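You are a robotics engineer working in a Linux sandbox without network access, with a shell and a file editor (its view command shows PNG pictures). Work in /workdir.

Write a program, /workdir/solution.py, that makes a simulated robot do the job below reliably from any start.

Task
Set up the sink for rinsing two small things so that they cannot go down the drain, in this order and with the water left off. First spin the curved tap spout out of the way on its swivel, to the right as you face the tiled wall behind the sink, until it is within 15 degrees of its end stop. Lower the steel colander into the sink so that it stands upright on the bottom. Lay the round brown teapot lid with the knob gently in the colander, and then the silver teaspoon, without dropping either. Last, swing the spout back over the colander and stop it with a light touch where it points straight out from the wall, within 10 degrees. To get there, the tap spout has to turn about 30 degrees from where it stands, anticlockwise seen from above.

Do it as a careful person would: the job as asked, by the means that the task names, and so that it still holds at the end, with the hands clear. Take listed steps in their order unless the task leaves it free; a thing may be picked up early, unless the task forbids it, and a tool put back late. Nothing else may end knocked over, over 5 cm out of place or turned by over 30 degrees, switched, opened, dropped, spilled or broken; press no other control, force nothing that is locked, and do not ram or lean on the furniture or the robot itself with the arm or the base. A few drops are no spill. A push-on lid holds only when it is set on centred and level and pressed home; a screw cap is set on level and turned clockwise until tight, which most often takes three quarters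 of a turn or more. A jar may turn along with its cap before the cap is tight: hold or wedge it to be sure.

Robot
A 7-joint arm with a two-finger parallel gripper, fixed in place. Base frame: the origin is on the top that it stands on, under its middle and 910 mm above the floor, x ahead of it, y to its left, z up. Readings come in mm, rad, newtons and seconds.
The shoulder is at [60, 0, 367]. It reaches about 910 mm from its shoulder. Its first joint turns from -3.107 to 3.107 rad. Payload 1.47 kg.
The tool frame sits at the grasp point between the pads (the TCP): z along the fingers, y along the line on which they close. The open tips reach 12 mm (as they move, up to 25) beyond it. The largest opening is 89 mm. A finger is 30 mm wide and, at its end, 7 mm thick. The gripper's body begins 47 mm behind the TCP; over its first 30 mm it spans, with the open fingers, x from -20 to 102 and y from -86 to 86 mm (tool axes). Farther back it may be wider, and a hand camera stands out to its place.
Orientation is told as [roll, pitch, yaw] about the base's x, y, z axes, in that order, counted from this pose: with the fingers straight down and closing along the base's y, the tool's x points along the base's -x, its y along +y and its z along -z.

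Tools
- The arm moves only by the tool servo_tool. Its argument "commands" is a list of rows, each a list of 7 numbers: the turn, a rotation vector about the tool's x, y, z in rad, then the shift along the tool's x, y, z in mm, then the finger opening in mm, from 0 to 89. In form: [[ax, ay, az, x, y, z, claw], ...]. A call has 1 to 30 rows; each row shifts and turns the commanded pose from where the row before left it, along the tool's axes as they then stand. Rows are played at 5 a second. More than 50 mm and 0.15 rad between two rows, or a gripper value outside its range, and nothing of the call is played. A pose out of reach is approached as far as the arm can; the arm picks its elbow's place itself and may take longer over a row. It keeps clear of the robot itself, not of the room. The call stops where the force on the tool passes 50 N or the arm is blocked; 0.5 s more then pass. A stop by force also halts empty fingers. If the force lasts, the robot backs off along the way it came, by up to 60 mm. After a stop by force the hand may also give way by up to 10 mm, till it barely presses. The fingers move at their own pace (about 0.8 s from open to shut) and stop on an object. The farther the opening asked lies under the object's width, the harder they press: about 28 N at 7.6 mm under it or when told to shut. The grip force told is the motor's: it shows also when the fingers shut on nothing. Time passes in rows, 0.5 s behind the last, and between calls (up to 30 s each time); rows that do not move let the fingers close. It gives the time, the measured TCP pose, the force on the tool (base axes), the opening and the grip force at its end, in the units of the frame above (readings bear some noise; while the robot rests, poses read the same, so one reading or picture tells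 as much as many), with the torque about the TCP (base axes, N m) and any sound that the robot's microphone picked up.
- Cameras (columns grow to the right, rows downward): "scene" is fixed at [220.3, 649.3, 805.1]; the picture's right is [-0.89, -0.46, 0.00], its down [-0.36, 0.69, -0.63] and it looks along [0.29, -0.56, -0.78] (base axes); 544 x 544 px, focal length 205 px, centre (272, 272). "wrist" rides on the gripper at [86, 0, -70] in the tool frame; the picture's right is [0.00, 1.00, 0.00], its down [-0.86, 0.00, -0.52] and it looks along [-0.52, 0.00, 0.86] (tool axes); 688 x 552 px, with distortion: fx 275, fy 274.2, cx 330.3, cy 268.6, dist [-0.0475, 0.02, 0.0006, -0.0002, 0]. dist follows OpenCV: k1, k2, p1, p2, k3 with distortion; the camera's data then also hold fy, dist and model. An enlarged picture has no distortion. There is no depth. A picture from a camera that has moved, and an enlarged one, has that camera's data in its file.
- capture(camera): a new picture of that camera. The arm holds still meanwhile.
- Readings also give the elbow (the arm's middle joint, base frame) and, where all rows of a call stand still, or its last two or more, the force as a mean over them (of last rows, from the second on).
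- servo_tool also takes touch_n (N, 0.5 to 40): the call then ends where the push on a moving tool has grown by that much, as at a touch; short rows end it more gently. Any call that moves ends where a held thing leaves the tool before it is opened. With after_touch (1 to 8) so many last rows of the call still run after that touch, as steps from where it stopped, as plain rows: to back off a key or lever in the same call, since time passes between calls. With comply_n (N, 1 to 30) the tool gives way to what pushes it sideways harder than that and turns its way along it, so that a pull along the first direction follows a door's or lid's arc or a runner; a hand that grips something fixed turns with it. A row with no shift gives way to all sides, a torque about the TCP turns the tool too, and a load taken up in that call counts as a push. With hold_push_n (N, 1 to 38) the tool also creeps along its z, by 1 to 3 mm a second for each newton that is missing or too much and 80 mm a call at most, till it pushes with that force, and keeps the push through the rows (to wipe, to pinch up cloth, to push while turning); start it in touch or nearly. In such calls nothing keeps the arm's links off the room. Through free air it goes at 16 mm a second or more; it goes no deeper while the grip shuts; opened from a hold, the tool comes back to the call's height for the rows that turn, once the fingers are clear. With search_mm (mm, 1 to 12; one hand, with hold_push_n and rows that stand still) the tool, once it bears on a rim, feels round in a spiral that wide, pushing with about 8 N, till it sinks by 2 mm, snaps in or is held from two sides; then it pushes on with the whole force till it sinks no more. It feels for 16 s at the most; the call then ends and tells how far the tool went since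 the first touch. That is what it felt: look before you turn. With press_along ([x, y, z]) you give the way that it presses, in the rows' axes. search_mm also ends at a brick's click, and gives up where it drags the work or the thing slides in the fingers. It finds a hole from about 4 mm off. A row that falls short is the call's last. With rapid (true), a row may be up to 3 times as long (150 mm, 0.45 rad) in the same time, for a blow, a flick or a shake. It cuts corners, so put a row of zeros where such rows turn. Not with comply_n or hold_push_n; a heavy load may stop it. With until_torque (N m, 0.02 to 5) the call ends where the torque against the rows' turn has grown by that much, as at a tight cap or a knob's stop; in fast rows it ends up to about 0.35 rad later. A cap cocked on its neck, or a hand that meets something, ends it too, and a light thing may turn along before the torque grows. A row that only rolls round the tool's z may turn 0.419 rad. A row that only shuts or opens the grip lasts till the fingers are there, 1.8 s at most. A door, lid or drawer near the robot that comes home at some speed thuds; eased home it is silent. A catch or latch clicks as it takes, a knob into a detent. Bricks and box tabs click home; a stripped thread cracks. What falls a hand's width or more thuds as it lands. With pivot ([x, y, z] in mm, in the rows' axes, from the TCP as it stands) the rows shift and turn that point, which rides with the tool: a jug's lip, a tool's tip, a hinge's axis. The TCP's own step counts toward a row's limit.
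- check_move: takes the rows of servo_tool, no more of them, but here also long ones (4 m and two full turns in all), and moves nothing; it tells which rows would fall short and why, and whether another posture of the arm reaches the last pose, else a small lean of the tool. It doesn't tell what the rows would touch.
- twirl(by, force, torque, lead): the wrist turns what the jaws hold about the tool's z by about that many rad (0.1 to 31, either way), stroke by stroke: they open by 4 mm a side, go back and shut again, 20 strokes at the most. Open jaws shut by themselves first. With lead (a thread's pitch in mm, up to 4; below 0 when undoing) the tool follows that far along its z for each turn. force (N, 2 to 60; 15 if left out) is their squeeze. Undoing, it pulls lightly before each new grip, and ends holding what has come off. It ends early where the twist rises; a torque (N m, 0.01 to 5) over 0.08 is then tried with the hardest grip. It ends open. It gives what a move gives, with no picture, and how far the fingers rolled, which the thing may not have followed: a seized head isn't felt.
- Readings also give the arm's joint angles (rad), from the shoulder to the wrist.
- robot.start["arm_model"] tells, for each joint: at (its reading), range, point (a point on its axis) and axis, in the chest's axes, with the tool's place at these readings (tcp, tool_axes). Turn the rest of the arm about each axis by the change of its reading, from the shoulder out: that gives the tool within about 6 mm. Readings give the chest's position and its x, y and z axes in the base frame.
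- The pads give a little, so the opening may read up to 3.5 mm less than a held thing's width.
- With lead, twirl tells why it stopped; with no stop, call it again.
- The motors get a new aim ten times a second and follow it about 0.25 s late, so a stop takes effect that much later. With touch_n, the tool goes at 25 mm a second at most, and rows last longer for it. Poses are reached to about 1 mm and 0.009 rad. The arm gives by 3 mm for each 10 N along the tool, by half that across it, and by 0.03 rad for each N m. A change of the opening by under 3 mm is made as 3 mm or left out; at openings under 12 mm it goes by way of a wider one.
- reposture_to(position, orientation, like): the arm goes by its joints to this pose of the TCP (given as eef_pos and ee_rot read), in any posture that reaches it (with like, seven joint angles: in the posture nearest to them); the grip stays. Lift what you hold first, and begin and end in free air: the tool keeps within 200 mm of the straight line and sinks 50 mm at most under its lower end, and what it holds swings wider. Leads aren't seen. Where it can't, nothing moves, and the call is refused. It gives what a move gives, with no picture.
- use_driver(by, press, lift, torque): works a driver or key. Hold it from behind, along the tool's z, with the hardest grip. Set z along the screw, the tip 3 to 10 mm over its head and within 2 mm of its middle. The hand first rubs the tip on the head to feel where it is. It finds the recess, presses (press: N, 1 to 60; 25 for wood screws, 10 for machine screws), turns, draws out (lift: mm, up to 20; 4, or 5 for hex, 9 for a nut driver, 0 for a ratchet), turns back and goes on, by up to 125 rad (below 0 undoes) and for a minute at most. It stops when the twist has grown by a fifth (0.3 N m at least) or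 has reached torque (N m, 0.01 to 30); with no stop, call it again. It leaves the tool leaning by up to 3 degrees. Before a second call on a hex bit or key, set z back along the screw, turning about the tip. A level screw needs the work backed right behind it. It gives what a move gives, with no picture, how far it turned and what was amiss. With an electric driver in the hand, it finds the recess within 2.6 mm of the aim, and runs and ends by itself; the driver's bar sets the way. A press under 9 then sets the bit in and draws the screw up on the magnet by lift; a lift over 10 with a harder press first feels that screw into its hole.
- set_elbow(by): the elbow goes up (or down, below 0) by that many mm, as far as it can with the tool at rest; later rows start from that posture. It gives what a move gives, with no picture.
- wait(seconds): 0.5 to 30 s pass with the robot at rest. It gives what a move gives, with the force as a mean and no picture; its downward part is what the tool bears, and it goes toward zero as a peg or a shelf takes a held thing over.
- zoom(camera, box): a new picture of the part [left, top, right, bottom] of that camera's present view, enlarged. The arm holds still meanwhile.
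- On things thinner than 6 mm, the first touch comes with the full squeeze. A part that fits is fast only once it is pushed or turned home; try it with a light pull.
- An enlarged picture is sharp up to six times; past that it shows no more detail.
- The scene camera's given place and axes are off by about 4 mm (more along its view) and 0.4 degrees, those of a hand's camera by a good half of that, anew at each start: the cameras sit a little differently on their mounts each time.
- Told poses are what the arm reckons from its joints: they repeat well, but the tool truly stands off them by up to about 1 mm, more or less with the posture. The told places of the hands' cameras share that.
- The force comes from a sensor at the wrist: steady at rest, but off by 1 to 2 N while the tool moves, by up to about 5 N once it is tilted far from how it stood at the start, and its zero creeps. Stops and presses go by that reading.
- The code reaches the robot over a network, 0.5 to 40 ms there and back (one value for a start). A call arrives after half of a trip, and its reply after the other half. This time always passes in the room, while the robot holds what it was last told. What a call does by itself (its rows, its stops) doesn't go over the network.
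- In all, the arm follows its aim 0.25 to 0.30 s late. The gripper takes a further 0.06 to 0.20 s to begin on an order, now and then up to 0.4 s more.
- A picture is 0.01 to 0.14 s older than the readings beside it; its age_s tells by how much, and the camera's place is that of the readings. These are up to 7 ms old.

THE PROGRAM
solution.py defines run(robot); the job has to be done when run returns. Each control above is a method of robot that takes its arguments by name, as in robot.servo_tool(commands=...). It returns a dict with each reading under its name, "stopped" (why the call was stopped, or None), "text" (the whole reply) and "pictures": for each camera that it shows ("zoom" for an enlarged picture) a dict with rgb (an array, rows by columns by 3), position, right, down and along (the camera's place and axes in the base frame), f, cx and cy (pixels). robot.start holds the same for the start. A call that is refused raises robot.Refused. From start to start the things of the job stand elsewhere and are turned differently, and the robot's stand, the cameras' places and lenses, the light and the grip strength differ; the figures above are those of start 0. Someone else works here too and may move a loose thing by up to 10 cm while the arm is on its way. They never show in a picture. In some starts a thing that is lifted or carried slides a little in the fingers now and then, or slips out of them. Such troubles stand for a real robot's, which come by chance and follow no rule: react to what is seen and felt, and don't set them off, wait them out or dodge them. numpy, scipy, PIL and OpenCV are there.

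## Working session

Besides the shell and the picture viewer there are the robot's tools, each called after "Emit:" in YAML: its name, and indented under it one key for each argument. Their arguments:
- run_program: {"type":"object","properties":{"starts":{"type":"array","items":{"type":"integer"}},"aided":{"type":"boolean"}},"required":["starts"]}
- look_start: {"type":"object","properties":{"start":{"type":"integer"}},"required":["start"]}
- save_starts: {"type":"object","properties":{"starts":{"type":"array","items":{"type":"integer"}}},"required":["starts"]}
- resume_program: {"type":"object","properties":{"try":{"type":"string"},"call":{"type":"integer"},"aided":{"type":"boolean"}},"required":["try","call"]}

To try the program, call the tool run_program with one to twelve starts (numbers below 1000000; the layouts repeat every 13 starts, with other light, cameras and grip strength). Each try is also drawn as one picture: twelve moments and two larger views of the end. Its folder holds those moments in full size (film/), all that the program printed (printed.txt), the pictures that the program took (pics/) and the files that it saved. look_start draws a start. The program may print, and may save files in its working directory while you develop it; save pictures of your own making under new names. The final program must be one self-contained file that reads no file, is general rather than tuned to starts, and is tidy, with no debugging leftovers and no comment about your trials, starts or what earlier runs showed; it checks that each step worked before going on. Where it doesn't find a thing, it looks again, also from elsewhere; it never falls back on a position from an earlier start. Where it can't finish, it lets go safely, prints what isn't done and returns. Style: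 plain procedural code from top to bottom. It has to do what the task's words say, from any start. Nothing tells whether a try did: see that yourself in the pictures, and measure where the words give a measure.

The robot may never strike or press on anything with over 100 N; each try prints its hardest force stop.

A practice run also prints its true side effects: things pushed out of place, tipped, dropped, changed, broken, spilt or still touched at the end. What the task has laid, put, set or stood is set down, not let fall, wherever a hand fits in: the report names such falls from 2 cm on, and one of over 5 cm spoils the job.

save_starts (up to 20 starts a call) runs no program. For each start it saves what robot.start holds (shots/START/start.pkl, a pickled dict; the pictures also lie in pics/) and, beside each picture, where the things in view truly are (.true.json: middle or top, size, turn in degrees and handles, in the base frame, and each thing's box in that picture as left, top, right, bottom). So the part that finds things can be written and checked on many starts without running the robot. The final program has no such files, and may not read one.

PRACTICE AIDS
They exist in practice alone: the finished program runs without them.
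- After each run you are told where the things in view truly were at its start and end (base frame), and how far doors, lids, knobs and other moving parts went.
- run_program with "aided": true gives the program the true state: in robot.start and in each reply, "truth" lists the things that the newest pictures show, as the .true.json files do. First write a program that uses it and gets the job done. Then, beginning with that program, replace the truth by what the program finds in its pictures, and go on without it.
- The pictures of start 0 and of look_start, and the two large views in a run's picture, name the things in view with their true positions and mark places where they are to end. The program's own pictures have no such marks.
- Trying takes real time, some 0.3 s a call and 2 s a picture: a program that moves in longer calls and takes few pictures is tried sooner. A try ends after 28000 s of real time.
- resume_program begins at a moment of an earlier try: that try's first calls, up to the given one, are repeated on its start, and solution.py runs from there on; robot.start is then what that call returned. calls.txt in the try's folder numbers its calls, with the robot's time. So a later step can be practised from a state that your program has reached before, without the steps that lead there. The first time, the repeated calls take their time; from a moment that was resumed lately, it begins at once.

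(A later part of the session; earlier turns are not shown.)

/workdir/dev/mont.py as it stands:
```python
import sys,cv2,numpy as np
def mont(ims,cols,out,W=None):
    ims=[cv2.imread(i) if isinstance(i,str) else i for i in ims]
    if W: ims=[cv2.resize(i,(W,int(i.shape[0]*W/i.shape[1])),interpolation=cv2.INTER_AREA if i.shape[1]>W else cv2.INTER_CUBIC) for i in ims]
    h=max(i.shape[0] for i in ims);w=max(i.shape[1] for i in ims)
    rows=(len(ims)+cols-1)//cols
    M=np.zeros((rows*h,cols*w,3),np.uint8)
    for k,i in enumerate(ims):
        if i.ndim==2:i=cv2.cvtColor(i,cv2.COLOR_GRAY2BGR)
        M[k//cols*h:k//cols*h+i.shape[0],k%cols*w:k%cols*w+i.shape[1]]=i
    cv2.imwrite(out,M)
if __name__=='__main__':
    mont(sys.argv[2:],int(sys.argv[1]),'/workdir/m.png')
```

Emit:
run_program:
  starts: [13001,26003,39005,52007,65009,78011,91013,104015,117017,130019,143021,156023]

```text
start 13001: the program ran to its end; ended at 183 s after 122 calls; force stops 0; side effects: none; picture: runs/035_start13001/film.png
truly, at the start (base frame, mm): tap spout middle [464.0, -558.0, 161.0], turned to 25.0 degrees (shut 8.0, open 60.0); colander middle [20.0, -360.0, 63.0], turned -180.0 degrees; sink top [473.0, -405.0, -138.0], turned -180.0 degrees; teapot lid middle [230.0, -384.0, 20.0], turned -88.0 degrees; teaspoon middle [309.0, -202.0, 7.0], turned 5.0 degrees
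truly, at the end (base frame, mm): tap spout middle [481.0, -554.0, 161.0], turned to 1.9 degrees (shut 8.0, open 60.0); colander middle [469.0, -403.0, -75.0], turned 178.0 degrees; sink top [473.0, -405.0, -138.0], turned -180.0 degrees; teapot lid middle [489.0, -403.0, -96.0], turned -4.0 degrees; teaspoon middle [439.0, -419.0, -93.0], turned 93.0 degrees; spray cap middle [331.0, -594.0, 100.0], turned 180.0 degrees; small pump spray middle [331.0, -594.0, 52.0], turned 180.0 degrees; cold tap handle middle [424.0, -597.0, 56.0], turned to -0.0 degrees (shut 0.0, open 75.0); red moose mug middle [313.0, -591.0, 35.0], turned -180.0 degrees; soap dispenser middle [192.0, -588.0, 62.0], turned -180.0 degrees; hot tap handle middle [540.0, -596.0, 56.0], turned to 0.0 degrees (shut 0.0, open 75.0); dish soap middle [95.0, -575.0, 113.0], turned -172.0 degrees; cutlery cup middle [705.0, -515.0, 89.0], turned -180.0 degrees
truly, parts that move: tap spout turns from 8 (shut) to 60 (open) degrees: 25 at the start, -1 to 57.5 on the way, 1.9 at the end; cold tap handle turns from 0 (shut) to 75 (open) degrees: -0 at the start, -0 to -0 on the way, -0 at the end; hot tap handle turns from 0 (shut) to 75 (open) degrees: 0 at the start, 0 to 0 on the way, 0 at the end; top drawer slides from 0 (shut) to 595 (open) mm: 0 at the start, 0 to 0 on the way, 0 at the end; soap pump slides from 0 (shut) to 14 (open) mm: -0 at the start, -0 to -0 on the way, -0 at the end; kettle switch turns from 0 (shut) to 14 (open) degrees: 0 at the start, 0 to 0 on the way, 0 at the end
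Trying again, as the lid does not seem to be where it was seen.
All done.

start 26003: the program ran to its end; ended at 196 s after 129 calls; force stops 0; side effects: none; picture: runs/035_start26003/film.png
truly, at the start (base frame, mm): tap spout middle [464.0, -558.0, 161.0], turned to 25.0 degrees (shut 8.0, open 60.0); colander middle [20.0, -360.0, 63.0], turned -180.0 degrees; sink top [473.0, -405.0, -138.0], turned -180.0 degrees; teapot lid middle [228.0, -378.0, 20.0], turned -1.0 degrees; teaspoon middle [249.0, -231.0, 7.0], turned -109.0 degrees
truly, at the end (base frame, mm): tap spout middle [482.0, -554.0, 161.0], turned to 0.3 degrees (shut 8.0, open 60.0); colander middle [466.0, -404.0, -75.0], turned 177.0 degrees; sink top [473.0, -405.0, -138.0], turned -180.0 degrees; teapot lid middle [485.0, -405.0, -96.0], turned 79.0 degrees; teaspoon middle [452.0, -410.0, -98.0], turned -91.0 degrees; spray cap middle [331.0, -594.0, 100.0], turned 180.0 degrees; small pump spray middle [331.0, -594.0, 52.0], turned 180.0 degrees; cold tap handle middle [424.0, -597.0, 56.0], turned to -0.0 degrees (shut 0.0, open 75.0); red moose mug middle [313.0, -591.0, 35.0], turned -180.0 degrees; soap dispenser middle [192.0, -588.0, 62.0], turned -180.0 degrees; hot tap handle middle [540.0, -596.0, 56.0], turned to 0.0 degrees (shut 0.0, open 75.0); dish soap middle [95.0, -575.0, 113.0], turned -172.0 degrees; cutlery cup middle [705.0, -515.0, 89.0], turned -180.0 degrees
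truly, parts that move: tap spout turns from 8 (shut) to 60 (open) degrees: 25 at the start, -2.7 to 57.4 on the way, 0.3 at the end; cold tap handle turns from 0 (shut) to 75 (open) degrees: -0 at the start, -0 to -0 on the way, -0 at the end; hot tap handle turns from 0 (shut) to 75 (open) degrees: 0 at the start, 0 to 0 on the way, 0 at the end; kettle lid turns from 0 (shut) to 82 (open) degrees: -0 at the start, -0 to -0 on the way, -0 at the end; top drawer slides from 0 (shut) to 595 (open) mm: 0 at the start, 0 to 0 on the way, 0 at the end; soap pump slides from 0 (shut) to 14 (open) mm: -0 at the start, -0 to -0 on the way, -0 at the end; kettle switch turns from 0 (shut) to 14 (open) degrees: 0 at the start, 0 to 0 on the way, 0 at the end; second drawer slides from 0 (shut) to 595 (open) mm: 0 at the start, 0 to 0 on the way, 0 at the end
All done.

start 39005: the program ran to its end; ended at 156 s after 105 calls; force stops 0; side effects: none; picture: runs/035_start39005/film.png
truly, at the start (base frame, mm): tap spout middle [464.0, -558.0, 161.0], turned to 25.0 degrees (shut 8.0, open 60.0); colander middle [20.0, -360.0, 63.0], turned 180.0 degrees; sink top [473.0, -405.0, -138.0], turned 180.0 degrees; teapot lid middle [225.0, -430.0, 20.0], turned 180.0 degrees; teaspoon middle [245.0, -289.0, 7.0], turned -70.0 degrees
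truly, at the end (base frame, mm): tap spout middle [482.0, -554.0, 161.0], turned to 0.2 degrees (shut 8.0, open 60.0); colander middle [470.0, -406.0, -75.0], turned 179.0 degrees; sink top [473.0, -405.0, -138.0], turned 180.0 degrees; teapot lid middle [490.0, -406.0, -96.0], turned -100.0 degrees; teaspoon middle [461.0, -409.0, -99.0], turned -92.0 degrees; spray cap middle [331.0, -594.0, 100.0], turned 180.0 degrees; small pump spray middle [331.0, -594.0, 52.0], turned 180.0 degrees; cold tap handle middle [423.0, -597.0, 56.0], turned to -0.0 degrees (shut 0.0, open 75.0); red moose mug middle [313.0, -591.0, 35.0], turned 180.0 degrees; soap dispenser middle [192.0, -588.0, 62.0], turned 180.0 degrees; hot tap handle middle [540.0, -596.0, 56.0], turned to 0.0 degrees (shut 0.0, open 75.0); dish soap middle [95.0, -575.0, 113.0], turned -172.0 degrees; cutlery cup middle [705.0, -515.0, 89.0], turned 180.0 degrees
truly, parts that move: tap spout turns from 8 (shut) to 60 (open) degrees: 25 at the start, -2.6 to 56.2 on the way, 0.2 at the end; cold tap handle turns from 0 (shut) to 75 (open) degrees: -0 at the start, -0 to -0 on the way, -0 at the end; hot tap handle turns from 0 (shut) to 75 (open) degrees: 0 at the start, 0 to 0 on the way, 0 at the end; soap pump slides from 0 (shut) to 14 (open) mm: -0 at the start, -0 to -0 on the way, -0 at the end; top drawer slides from 0 (shut) to 595 (open) mm: 0 at the start, 0 to 0 on the way, 0 at the end; kettle switch turns from 0 (shut) to 14 (open) degrees: 0 at the start, 0 to 0 on the way, 0 at the end
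All done.

start 52007: the program ran to its end; ended at 152 s after 105 calls; force stops 0; side effects: none; picture: runs/035_start52007/film.png
truly, at the start (base frame, mm): tap spout middle [464.0, -558.0, 161.0], turned to 25.0 degrees (shut 8.0, open 60.0); colander middle [20.0, -360.0, 63.0], turned -180.0 degrees; sink top [473.0, -405.0, -138.0], turned -180.0 degrees; teapot lid middle [225.0, -430.0, 20.0], turned -180.0 degrees; teaspoon middle [229.0, -232.0, 7.0], turned 83.0 degrees; soap pump middle [192.0, -571.0, 146.0], slid to -0.0 (shut 0.0, open 14.0); spray cap middle [331.0, -594.0, 100.0], turned 180.0 degrees; small pump spray middle [331.0, -594.0, 52.0], turned 180.0 degrees; left crockery cupboard door middle [184.0, -337.0, 759.0], turned to 0.0 degrees (shut 0.0, open 108.0)
truly, at the end (base frame, mm): tap spout middle [482.0, -554.0, 161.0], turned to -0.0 degrees (shut 8.0, open 60.0); colander middle [468.0, -404.0, -75.0], turned 179.0 degrees; sink top [473.0, -405.0, -138.0], turned -180.0 degrees; teapot lid middle [486.0, -404.0, -95.0], turned -101.0 degrees; teaspoon middle [435.0, -421.0, -93.0], turned 90.0 degrees; spray cap middle [331.0, -594.0, 100.0], turned 180.0 degrees; small pump spray middle [331.0, -594.0, 52.0], turned 180.0 degrees; cold tap handle middle [424.0, -597.0, 56.0], turned to -0.0 degrees (shut 0.0, open 75.0); red moose mug middle [313.0, -591.0, 35.0], turned -180.0 degrees; soap dispenser middle [192.0, -588.0, 62.0], turned -180.0 degrees; hot tap handle middle [540.0, -596.0, 56.0], turned to 0.0 degrees (shut 0.0, open 75.0); dish soap middle [95.0, -575.0, 113.0], turned -172.0 degrees; cutlery cup middle [705.0, -515.0, 89.0], turned -180.0 degrees
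truly, parts that move: tap spout turns from 8 (shut) to 60 (open) degrees: 25 at the start, -2.3 to 56.8 on the way, -0 at the end; soap pump slides from 0 (shut) to 14 (open) mm: -0 at the start, -0 to -0 on the way, -0 at the end; left crockery cupboard door turns from 0 (shut) to 108 (open) degrees: 0 at the start, 0 to 0 on the way, 0 at the end; cold tap handle turns from 0 (shut) to 75 (open) degrees: -0 at the start, -0 to -0 on the way, -0 at the end; hot tap handle turns from 0 (shut) to 75 (open) degrees: 0 at the start, 0 to 0 on the way, 0 at the end; top drawer slides from 0 (shut) to 595 (open) mm: 0 at the start, 0 to 0 on the way, 0 at the end; kettle switch turns from 0 (shut) to 14 (open) degrees: 0 at the start, 0 to 0 on the way, 0 at the end
All done.

start 65009: the program ran to its end; ended at 166 s after 115 calls; force stops 0; side effects: none; picture: runs/035_start65009/film.png
truly, at the start (base frame, mm): tap spout middle [464.0, -558.0, 161.0], turned to 25.0 degrees (shut 8.0, open 60.0); colander middle [20.0, -360.0, 63.0], turned -180.0 degrees; sink top [473.0, -405.0, -138.0], turned -180.0 degrees; teapot lid middle [243.0, -452.0, 20.0], turned -173.0 degrees; teaspoon middle [385.0, -209.0, 7.0], turned 9.0 degrees; left crockery cupboard door middle [184.0, -337.0, 759.0], turned to 0.0 degrees (shut 0.0, open 108.0); soap pump middle [192.0, -571.0, 146.0], slid to -0.0 (shut 0.0, open 14.0); dish brush middle [-10.0, -185.0, 20.0], turned -174.0 degrees
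truly, at the end (base frame, mm): tap spout middle [481.0, -554.0, 161.0], turned to 0.7 degrees (shut 8.0, open 60.0); colander middle [471.0, -407.0, -75.0], turned 179.0 degrees; sink top [473.0, -405.0, -138.0], turned -180.0 degrees; teapot lid middle [491.0, -406.0, -96.0], turned -91.0 degrees; teaspoon middle [439.0, -423.0, -92.0], turned 92.0 degrees; spray cap middle [331.0, -594.0, 100.0], turned 180.0 degrees; small pump spray middle [331.0, -594.0, 52.0], turned 180.0 degrees; cold tap handle middle [424.0, -597.0, 56.0], turned to -0.0 degrees (shut 0.0, open 75.0); red moose mug middle [313.0, -591.0, 35.0], turned -180.0 degrees; soap dispenser middle [192.0, -588.0, 62.0], turned -180.0 degrees; hot tap handle middle [540.0, -596.0, 56.0], turned to 0.0 degrees (shut 0.0, open 75.0); dish soap middle [95.0, -575.0, 113.0], turned -172.0 degrees; cutlery cup middle [705.0, -515.0, 89.0], turned -180.0 degrees
truly, parts that move: tap spout turns from 8 (shut) to 60 (open) degrees: 25 at the start, -1.9 to 57.1 on the way, 0.7 at the end; left crockery cupboard door turns from 0 (shut) to 108 (open) degrees: 0 at the start, 0 to 0 on the way, 0 at the end; soap pump slides from 0 (shut) to 14 (open) mm: -0 at the start, -0 to -0 on the way, -0 at the end; cold tap handle turns from 0 (shut) to 75 (open) degrees: -0 at the start, -0 to -0 on the way, -0 at the end; hot tap handle turns from 0 (shut) to 75 (open) degrees: 0 at the start, 0 to 0 on the way, 0 at the end; kettle lid turns from 0 (shut) to 82 (open) degrees: -0 at the start, -0 to -0 on the way, -0 at the end; kettle switch turns from 0 (shut) to 14 (open) degrees: 0 at the start, 0 to 0 on the way, 0 at the end; top drawer slides from 0 (shut) to 595 (open) mm: 0 at the start, 0 to 0 on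 the way, 0 at the end
All done.

start 78011: the program ran to its end; ended at 199 s after 138 calls; force stops 0; side effects: none; picture: runs/035_start78011/film.png
truly, at the start (base frame, mm): tap spout middle [464.0, -558.0, 161.0], turned to 25.0 degrees (shut 8.0, open 60.0); colander middle [20.0, -360.0, 63.0], turned 180.0 degrees; sink top [473.0, -405.0, -138.0], turned 180.0 degrees; teapot lid middle [241.0, -480.0, 20.0], turned 101.0 degrees; teaspoon middle [230.0, -244.0, 7.0], turned -80.0 degrees; left crockery cupboard door middle [184.0, -337.0, 759.0], turned to 0.0 degrees (shut 0.0, open 108.0); soap pump middle [192.0, -571.0, 146.0], slid to -0.0 (shut 0.0, open 14.0)
truly, at the end (base frame, mm): tap spout middle [481.0, -554.0, 161.0], turned to 0.9 degrees (shut 8.0, open 60.0); colander middle [470.0, -407.0, -75.0], turned 179.0 degrees; sink top [473.0, -405.0, -138.0], turned 180.0 degrees; teapot lid middle [490.0, -408.0, -96.0], turned -180.0 degrees; teaspoon middle [447.0, -420.0, -96.0], turned -91.0 degrees; spray cap middle [331.0, -594.0, 100.0], turned 180.0 degrees; small pump spray middle [331.0, -594.0, 52.0], turned 180.0 degrees; cold tap handle middle [423.0, -597.0, 56.0], turned to -0.0 degrees (shut 0.0, open 75.0); red moose mug middle [313.0, -591.0, 35.0], turned 180.0 degrees; soap dispenser middle [192.0, -588.0, 62.0], turned 180.0 degrees; hot tap handle middle [540.0, -596.0, 56.0], turned to 0.0 degrees (shut 0.0, open 75.0); dish soap middle [95.0, -575.0, 113.0], turned -172.0 degrees; cutlery cup middle [705.0, -515.0, 89.0], turned 180.0 degrees
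truly, parts that move: tap spout turns from 8 (shut) to 60 (open) degrees: 25 at the start, -1.2 to 57.2 on the way, 0.9 at the end; left crockery cupboard door turns from 0 (shut) to 108 (open) degrees: 0 at the start, 0 to 0 on the way, 0 at the end; soap pump slides from 0 (shut) to 14 (open) mm: -0 at the start, -0 to -0 on the way, -0 at the end; cold tap handle turns from 0 (shut) to 75 (open) degrees: -0 at the start, -0 to -0 on the way, -0 at the end; hot tap handle turns from 0 (shut) to 75 (open) degrees: 0 at the start, 0 to 0 on the way, 0 at the end; top drawer slides from 0 (shut) to 595 (open) mm: 0 at the start, 0 to 0 on the way, 0 at the end; kettle switch turns from 0 (shut) to 14 (open) degrees: 0 at the start, 0 to 0 on the way, 0 at the end; second drawer slides from 0 (shut) to 595 (open) mm: 0 at the start, 0 to 0 on the way, 0 at the end
Trying again, as the colander does not seem to be where it was seen.
All done.

start 91013: the program ran to its end; ended at 188 s after 125 calls; force stops 0; side effects: none; picture: runs/035_start91013/film.png
truly, at the start (base frame, mm): tap spout middle [464.0, -558.0, 161.0], turned to 25.0 degrees (shut 8.0, open 60.0); colander middle [20.0, -360.0, 63.0], turned 180.0 degrees; sink top [473.0, -405.0, -138.0], turned 180.0 degrees; teapot lid middle [225.0, -430.0, 20.0], turned 180.0 degrees; teaspoon middle [223.0, -259.0, 7.0], turned -99.0 degrees; left crockery cupboard door middle [184.0, -337.0, 759.0], turned to 0.0 degrees (shut 0.0, open 108.0)
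truly, at the end (base frame, mm): tap spout middle [481.0, -554.0, 161.0], turned to 1.3 degrees (shut 8.0, open 60.0); colander middle [469.0, -407.0, -75.0], turned 175.0 degrees; sink top [473.0, -405.0, -138.0], turned 180.0 degrees; teapot lid middle [488.0, -407.0, -96.0], turned -100.0 degrees; teaspoon middle [454.0, -414.0, -98.0], turned -91.0 degrees; spray cap middle [331.0, -594.0, 100.0], turned 180.0 degrees; small pump spray middle [331.0, -594.0, 52.0], turned 180.0 degrees; cold tap handle middle [423.0, -597.0, 56.0], turned to -0.0 degrees (shut 0.0, open 75.0); red moose mug middle [313.0, -591.0, 35.0], turned 180.0 degrees; soap dispenser middle [192.0, -588.0, 62.0], turned 180.0 degrees; hot tap handle middle [540.0, -596.0, 56.0], turned to 0.0 degrees (shut 0.0, open 75.0); dish soap middle [95.0, -575.0, 113.0], turned -172.0 degrees; cutlery cup middle [705.0, -515.0, 89.0], turned 180.0 degrees
truly, parts that move: tap spout turns from 8 (shut) to 60 (open) degrees: 25 at the start, -1.7 to 57.5 on the way, 1.3 at the end; left crockery cupboard door turns from 0 (shut) to 108 (open) degrees: 0 at the start, 0 to 0 on the way, 0 at the end; cold tap handle turns from 0 (shut) to 75 (open) degrees: -0 at the start, -0 to -0 on the way, -0 at the end; hot tap handle turns from 0 (shut) to 75 (open) degrees: 0 at the start, 0 to 0 on the way, 0 at the end; soap pump slides from 0 (shut) to 14 (open) mm: -0 at the start, -0 to -0 on the way, -0 at the end; kettle lid turns from 0 (shut) to 82 (open) degrees: -0 at the start, -0 to -0 on the way, -0 at the end; top drawer slides from 0 (shut) to 595 (open) mm: 0 at the start, 0 to 0 on the way, 0 at the end; kettle switch turns from 0 (shut) to 14 (open) degrees: 0 at the start, 0 to 0 on the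 way, 0 at the end
All done.

start 104015: the program ran to its end; ended at 163 s after 107 calls; force stops 0; side effects: none; picture: runs/035_start104015/film.png
truly, at the start (base frame, mm): tap spout middle [464.0, -558.0, 161.0], turned to 25.0 degrees (shut 8.0, open 60.0); colander middle [20.0, -360.0, 63.0], turned 180.0 degrees; sink top [473.0, -405.0, -138.0], turned 180.0 degrees; teapot lid middle [231.0, -455.0, 20.0], turned -1.0 degrees; teaspoon middle [220.0, -230.0, 7.0], turned -90.0 degrees
truly, at the end (base frame, mm): tap spout middle [482.0, -554.0, 161.0], turned to 0.3 degrees (shut 8.0, open 60.0); colander middle [470.0, -406.0, -75.0], turned 179.0 degrees; sink top [473.0, -405.0, -138.0], turned 180.0 degrees; teapot lid middle [487.0, -406.0, -96.0], turned 80.0 degrees; teaspoon middle [444.0, -419.0, -95.0], turned -92.0 degrees; spray cap middle [331.0, -594.0, 100.0], turned 180.0 degrees; small pump spray middle [331.0, -594.0, 52.0], turned 180.0 degrees; cold tap handle middle [423.0, -597.0, 56.0], turned to -0.0 degrees (shut 0.0, open 75.0); red moose mug middle [313.0, -591.0, 35.0], turned 180.0 degrees; soap dispenser middle [192.0, -588.0, 62.0], turned 180.0 degrees; hot tap handle middle [540.0, -596.0, 56.0], turned to 0.0 degrees (shut 0.0, open 75.0); dish soap middle [95.0, -575.0, 113.0], turned -172.0 degrees; cutlery cup middle [705.0, -515.0, 89.0], turned 180.0 degrees
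truly, parts that move: tap spout turns from 8 (shut) to 60 (open) degrees: 25 at the start, -2.5 to 57.2 on the way, 0.3 at the end; cold tap handle turns from 0 (shut) to 75 (open) degrees: -0 at the start, -0 to -0 on the way, -0 at the end; hot tap handle turns from 0 (shut) to 75 (open) degrees: 0 at the start, 0 to 0 on the way, 0 at the end; kettle lid turns from 0 (shut) to 82 (open) degrees: -0 at the start, -0 to -0 on the way, -0 at the end; top drawer slides from 0 (shut) to 595 (open) mm: 0 at the start, 0 to 0 on the way, 0 at the end; soap pump slides from 0 (shut) to 14 (open) mm: -0 at the start, -0 to -0 on the way, -0 at the end; kettle switch turns from 0 (shut) to 14 (open) degrees: 0 at the start, 0 to 0 on the way, 0 at the end
All done.

start 117017: the program ran to its end; ended at 160 s after 106 calls; force stops 0; side effects: none; picture: runs/035_start117017/film.png
truly, at the start (base frame, mm): tap spout middle [464.0, -558.0, 161.0], turned to 25.0 degrees (shut 8.0, open 60.0); colander middle [20.0, -360.0, 63.0], turned -180.0 degrees; sink top [473.0, -405.0, -138.0], turned -180.0 degrees; teapot lid middle [237.0, -381.0, 20.0], turned -4.0 degrees; teaspoon middle [220.0, -230.0, 7.0], turned -90.0 degrees
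truly, at the end (base frame, mm): tap spout middle [481.0, -554.0, 161.0], turned to 0.9 degrees (shut 8.0, open 60.0); colander middle [471.0, -406.0, -75.0], turned -180.0 degrees; sink top [473.0, -405.0, -138.0], turned -180.0 degrees; teapot lid middle [490.0, -406.0, -96.0], turned 75.0 degrees; teaspoon middle [438.0, -423.0, -93.0], turned -91.0 degrees; spray cap middle [331.0, -594.0, 100.0], turned 180.0 degrees; small pump spray middle [331.0, -594.0, 52.0], turned 180.0 degrees; cold tap handle middle [424.0, -597.0, 56.0], turned to -0.0 degrees (shut 0.0, open 75.0); red moose mug middle [313.0, -591.0, 35.0], turned -180.0 degrees; soap dispenser middle [192.0, -588.0, 62.0], turned -180.0 degrees; hot tap handle middle [540.0, -596.0, 56.0], turned to 0.0 degrees (shut 0.0, open 75.0); dish soap middle [95.0, -575.0, 113.0], turned -172.0 degrees; cutlery cup middle [705.0, -515.0, 89.0], turned -180.0 degrees
truly, parts that move: tap spout turns from 8 (shut) to 60 (open) degrees: 25 at the start, -2.4 to 56.8 on the way, 0.9 at the end; cold tap handle turns from 0 (shut) to 75 (open) degrees: -0 at the start, -0 to -0 on the way, -0 at the end; hot tap handle turns from 0 (shut) to 75 (open) degrees: 0 at the start, 0 to 0 on the way, 0 at the end; soap pump slides from 0 (shut) to 14 (open) mm: -0 at the start, -0 to -0 on the way, -0 at the end; kettle lid turns from 0 (shut) to 82 (open) degrees: -0 at the start, -0 to -0 on the way, -0 at the end; top drawer slides from 0 (shut) to 595 (open) mm: 0 at the start, 0 to 0 on the way, 0 at the end; kettle switch turns from 0 (shut) to 14 (open) degrees: 0 at the start, 0 to 0 on the way, 0 at the end
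All done.

start 130019: the program ran to its end; ended at 161 s after 107 calls; force stops 0; side effects: none; picture: runs/035_start130019/film.png
truly, at the start (base frame, mm): tap spout middle [514.0, -558.0, 161.0], turned to 25.0 degrees (shut 8.0, open 60.0); colander middle [70.0, -360.0, 63.0], turned -180.0 degrees; sink top [523.0, -405.0, -138.0], turned -180.0 degrees; teapot lid middle [291.0, -390.0, 20.0], turned 174.0 degrees; teaspoon middle [278.0, -239.0, 7.0], turned 80.0 degrees
truly, at the end (base frame, mm): tap spout middle [532.0, -554.0, 161.0], turned to -0.3 degrees (shut 8.0, open 60.0); colander middle [518.0, -405.0, -75.0], turned 179.0 degrees; sink top [523.0, -405.0, -138.0], turned -180.0 degrees; teapot lid middle [536.0, -406.0, -95.0], turned -107.0 degrees; teaspoon middle [487.0, -421.0, -93.0], turned 89.0 degrees; spray cap middle [381.0, -594.0, 100.0], turned 180.0 degrees; small pump spray middle [381.0, -594.0, 52.0], turned 180.0 degrees; cold tap handle middle [474.0, -597.0, 56.0], turned to -0.0 degrees (shut 0.0, open 75.0); red moose mug middle [363.0, -591.0, 35.0], turned -180.0 degrees; soap dispenser middle [242.0, -588.0, 62.0], turned -180.0 degrees; hot tap handle middle [590.0, -596.0, 56.0], turned to 0.0 degrees (shut 0.0, open 75.0); dish soap middle [145.0, -575.0, 113.0], turned -172.0 degrees; cutlery cup middle [755.0, -515.0, 89.0], turned -180.0 degrees
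truly, parts that move: tap spout turns from 8 (shut) to 60 (open) degrees: 25 at the start, -1.2 to 57.1 on the way, -0.3 at the end; cold tap handle turns from 0 (shut) to 75 (open) degrees: -0 at the start, -0 to -0 on the way, -0 at the end; hot tap handle turns from 0 (shut) to 75 (open) degrees: 0 at the start, 0 to 0 on the way, 0 at the end; kettle lid turns from 0 (shut) to 82 (open) degrees: -0 at the start, -0 to -0 on the way, -0 at the end; top drawer slides from 0 (shut) to 595 (open) mm: 0 at the start, 0 to 0 on the way, 0 at the end; soap pump slides from 0 (shut) to 14 (open) mm: -0 at the start, -0 to -0 on the way, -0 at the end; kettle switch turns from 0 (shut) to 14 (open) degrees: 0 at the start, 0 to 0 on the way, 0 at the end
All done.

start 143021: the program ran to its end; ended at 184 s after 125 calls; force stops 0; side effects: none; picture: runs/035_start143021/film.png
truly, at the start (base frame, mm): tap spout middle [464.0, -558.0, 161.0], turned to 25.0 degrees (shut 8.0, open 60.0); colander middle [20.0, -360.0, 63.0], turned -180.0 degrees; sink top [473.0, -405.0, -138.0], turned -180.0 degrees; teapot lid middle [225.0, -430.0, 20.0], turned -180.0 degrees; teaspoon middle [238.0, -251.0, 7.0], turned -60.0 degrees; soap pump middle [192.0, -571.0, 146.0], slid to -0.0 (shut 0.0, open 14.0); left crockery cupboard door middle [184.0, -337.0, 759.0], turned to 0.0 degrees (shut 0.0, open 108.0); dish brush middle [-10.0, -185.0, 20.0], turned -174.0 degrees; dish soap middle [95.0, -575.0, 113.0], turned -172.0 degrees; spray cap middle [331.0, -594.0, 100.0], turned 180.0 degrees; soap dispenser middle [192.0, -588.0, 62.0], turned -180.0 degrees
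truly, at the end (base frame, mm): tap spout middle [481.0, -554.0, 161.0], turned to 0.9 degrees (shut 8.0, open 60.0); colander middle [470.0, -407.0, -75.0], turned 179.0 degrees; sink top [473.0, -405.0, -138.0], turned -180.0 degrees; teapot lid middle [489.0, -407.0, -96.0], turned -100.0 degrees; teaspoon middle [459.0, -410.0, -99.0], turned -91.0 degrees; spray cap middle [331.0, -594.0, 100.0], turned 180.0 degrees; small pump spray middle [331.0, -594.0, 52.0], turned 180.0 degrees; cold tap handle middle [424.0, -597.0, 56.0], turned to -0.0 degrees (shut 0.0, open 75.0); red moose mug middle [313.0, -591.0, 35.0], turned -180.0 degrees; soap dispenser middle [192.0, -588.0, 62.0], turned -180.0 degrees; hot tap handle middle [540.0, -596.0, 56.0], turned to 0.0 degrees (shut 0.0, open 75.0); dish soap middle [95.0, -575.0, 113.0], turned -172.0 degrees; cutlery cup middle [705.0, -515.0, 89.0], turned -180.0 degrees
truly, parts that move: tap spout turns from 8 (shut) to 60 (open) degrees: 25 at the start, -2.1 to 57.7 on the way, 0.9 at the end; soap pump slides from 0 (shut) to 14 (open) mm: -0 at the start, -0 to -0 on the way, -0 at the end; left crockery cupboard door turns from 0 (shut) to 108 (open) degrees: 0 at the start, 0 to 0 on the way, 0 at the end; cold tap handle turns from 0 (shut) to 75 (open) degrees: -0 at the start, -0 to -0 on the way, -0 at the end; hot tap handle turns from 0 (shut) to 75 (open) degrees: 0 at the start, 0 to 0 on the way, 0 at the end; kettle lid turns from 0 (shut) to 82 (open) degrees: -0 at the start, -0 to -0 on the way, -0 at the end; kettle switch turns from 0 (shut) to 14 (open) degrees: 0 at the start, 0 to 0 on the way, 0 at the end; top drawer slides from 0 (shut) to 595 (open) mm: 0 at the start, 0 to 0 on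 the way, 0 at the end
Trying again, as the fingers missed the spoon.
All done.

start 156023: the program ran to its end; ended at 213 s after 141 calls; force stops 0; side effects: none; picture: runs/035_start156023/film.png
truly, at the start (base frame, mm): tap spout middle [464.0, -558.0, 161.0], turned to 25.0 degrees (shut 8.0, open 60.0); colander middle [20.0, -360.0, 63.0], turned -180.0 degrees; sink top [473.0, -405.0, -138.0], turned -180.0 degrees; teapot lid middle [238.0, -443.0, 20.0], turned -106.0 degrees; teaspoon middle [319.0, -184.0, 7.0], turned 0.0 degrees; left crockery cupboard door middle [184.0, -337.0, 759.0], turned to 0.0 degrees (shut 0.0, open 108.0); soap pump middle [192.0, -571.0, 146.0], slid to -0.0 (shut 0.0, open 14.0)
truly, at the end (base frame, mm): tap spout middle [482.0, -554.0, 161.0], turned to 0.7 degrees (shut 8.0, open 60.0); colander middle [470.0, -406.0, -75.0], turned 177.0 degrees; sink top [473.0, -405.0, -138.0], turned -180.0 degrees; teapot lid middle [491.0, -407.0, -96.0], turned -26.0 degrees; teaspoon middle [443.0, -423.0, -94.0], turned 96.0 degrees; spray cap middle [331.0, -594.0, 100.0], turned 180.0 degrees; small pump spray middle [331.0, -594.0, 52.0], turned 180.0 degrees; cold tap handle middle [424.0, -597.0, 56.0], turned to -0.0 degrees (shut 0.0, open 75.0); red moose mug middle [313.0, -591.0, 35.0], turned -180.0 degrees; soap dispenser middle [192.0, -588.0, 62.0], turned -180.0 degrees; hot tap handle middle [540.0, -596.0, 56.0], turned to 0.0 degrees (shut 0.0, open 75.0); dish soap middle [95.0, -575.0, 113.0], turned -172.0 degrees; cutlery cup middle [705.0, -515.0, 89.0], turned -180.0 degrees
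truly, parts that move: tap spout turns from 8 (shut) to 60 (open) degrees: 25 at the start, -2.4 to 57.2 on the way, 0.7 at the end; left crockery cupboard door turns from 0 (shut) to 108 (open) degrees: 0 at the start, 0 to 0 on the way, 0 at the end; soap pump slides from 0 (shut) to 14 (open) mm: -0 at the start, -0 to -0 on the way, -0 at the end; cold tap handle turns from 0 (shut) to 75 (open) degrees: -0 at the start, -0 to -0 on the way, -0 at the end; hot tap handle turns from 0 (shut) to 75 (open) degrees: 0 at the start, 0 to 0 on the way, 0 at the end; kettle lid turns from 0 (shut) to 82 (open) degrees: -0 at the start, -0 to -0 on the way, -0 at the end; kettle switch turns from 0 (shut) to 14 (open) degrees: 0 at the start, 0 to 0 on the way, 0 at the end; top drawer slides from 0 (shut) to 595 (open) mm: 0 at the start, 0 to 0 on the way, 0 at the end
Trying again, as the colander does not seem to be where it was seen.
All done.
```

```bash
cd /workdir/dev && python3 - <<'E'
from mont import mont
import glob,cv2
def P(s):return sorted(glob.glob(f'/workdir/runs/035_start{s}/pics/*_wrist.png'))
def lab(f,t):
    im=cv2.imread(f);cv2.putText(im,t,(6,44),0,1.4,(0,255,255),4);return im
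ims=[lab(sorted(glob.glob(r+'/pics/*_wrist.png'))[-1],r.split('start')[-1]) for r in sorted(glob.glob('/workdir/runs/035_*'))]
for s,a,b in((13001,10,13),(143021,14,17),(78011,6,9),(156023,6,9),(26003,6,9),(91013,6,9)):
    ims+=[lab(P(s)[a],f'{s} first'),lab(P(s)[b],f'{s} again')]
mont(ims,6,'/workdir/m.png',260)
E
cd ..; cmp solution.py runs/035_start13001/solution.py && echo same; grep -c -E "open\(|pickle|truth" solution.py
```

```text
same
0
```

View /workdir/m.png

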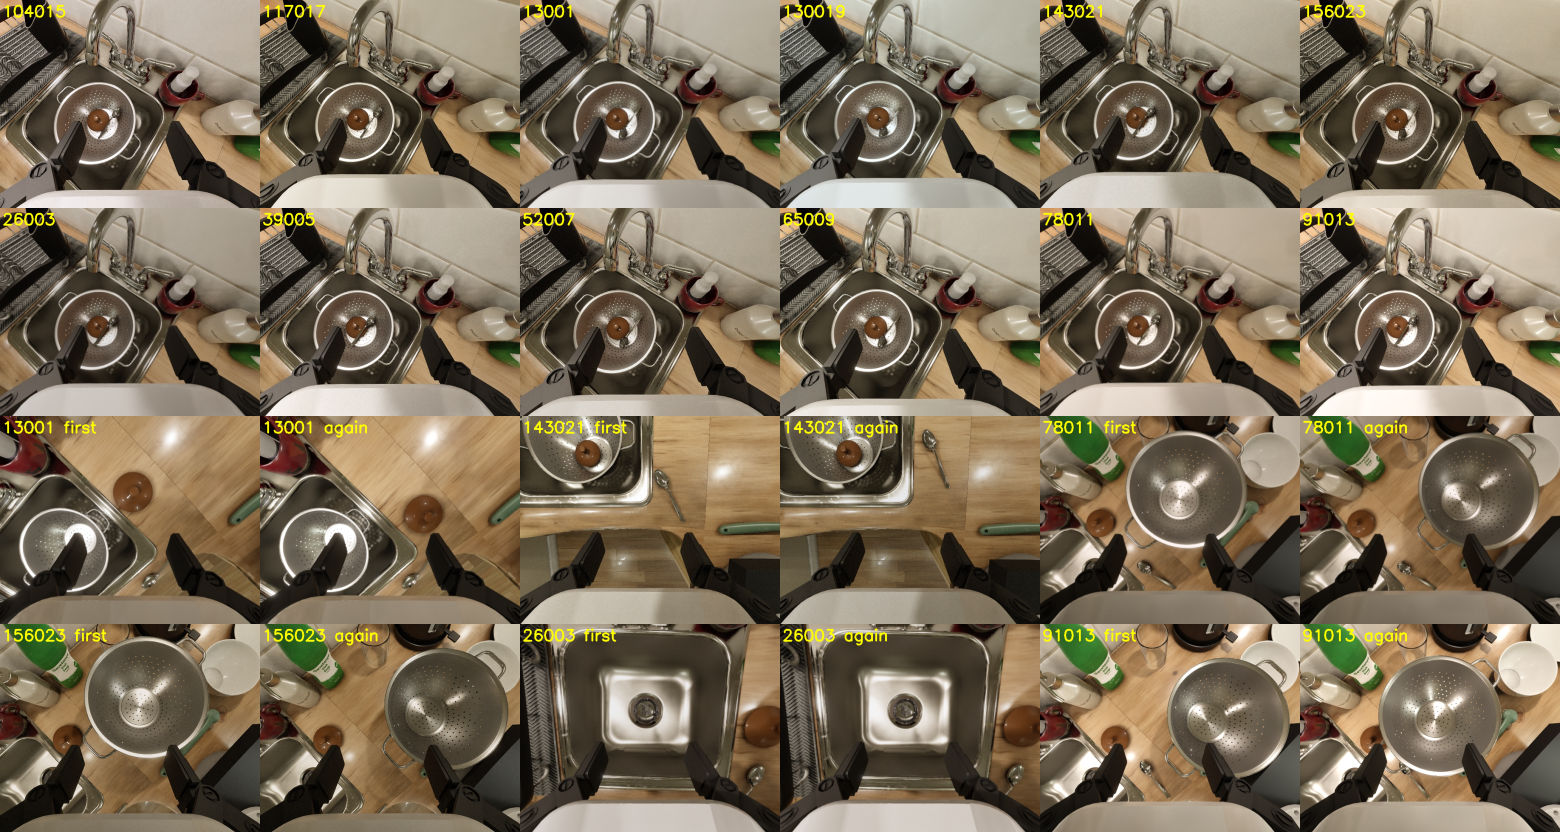

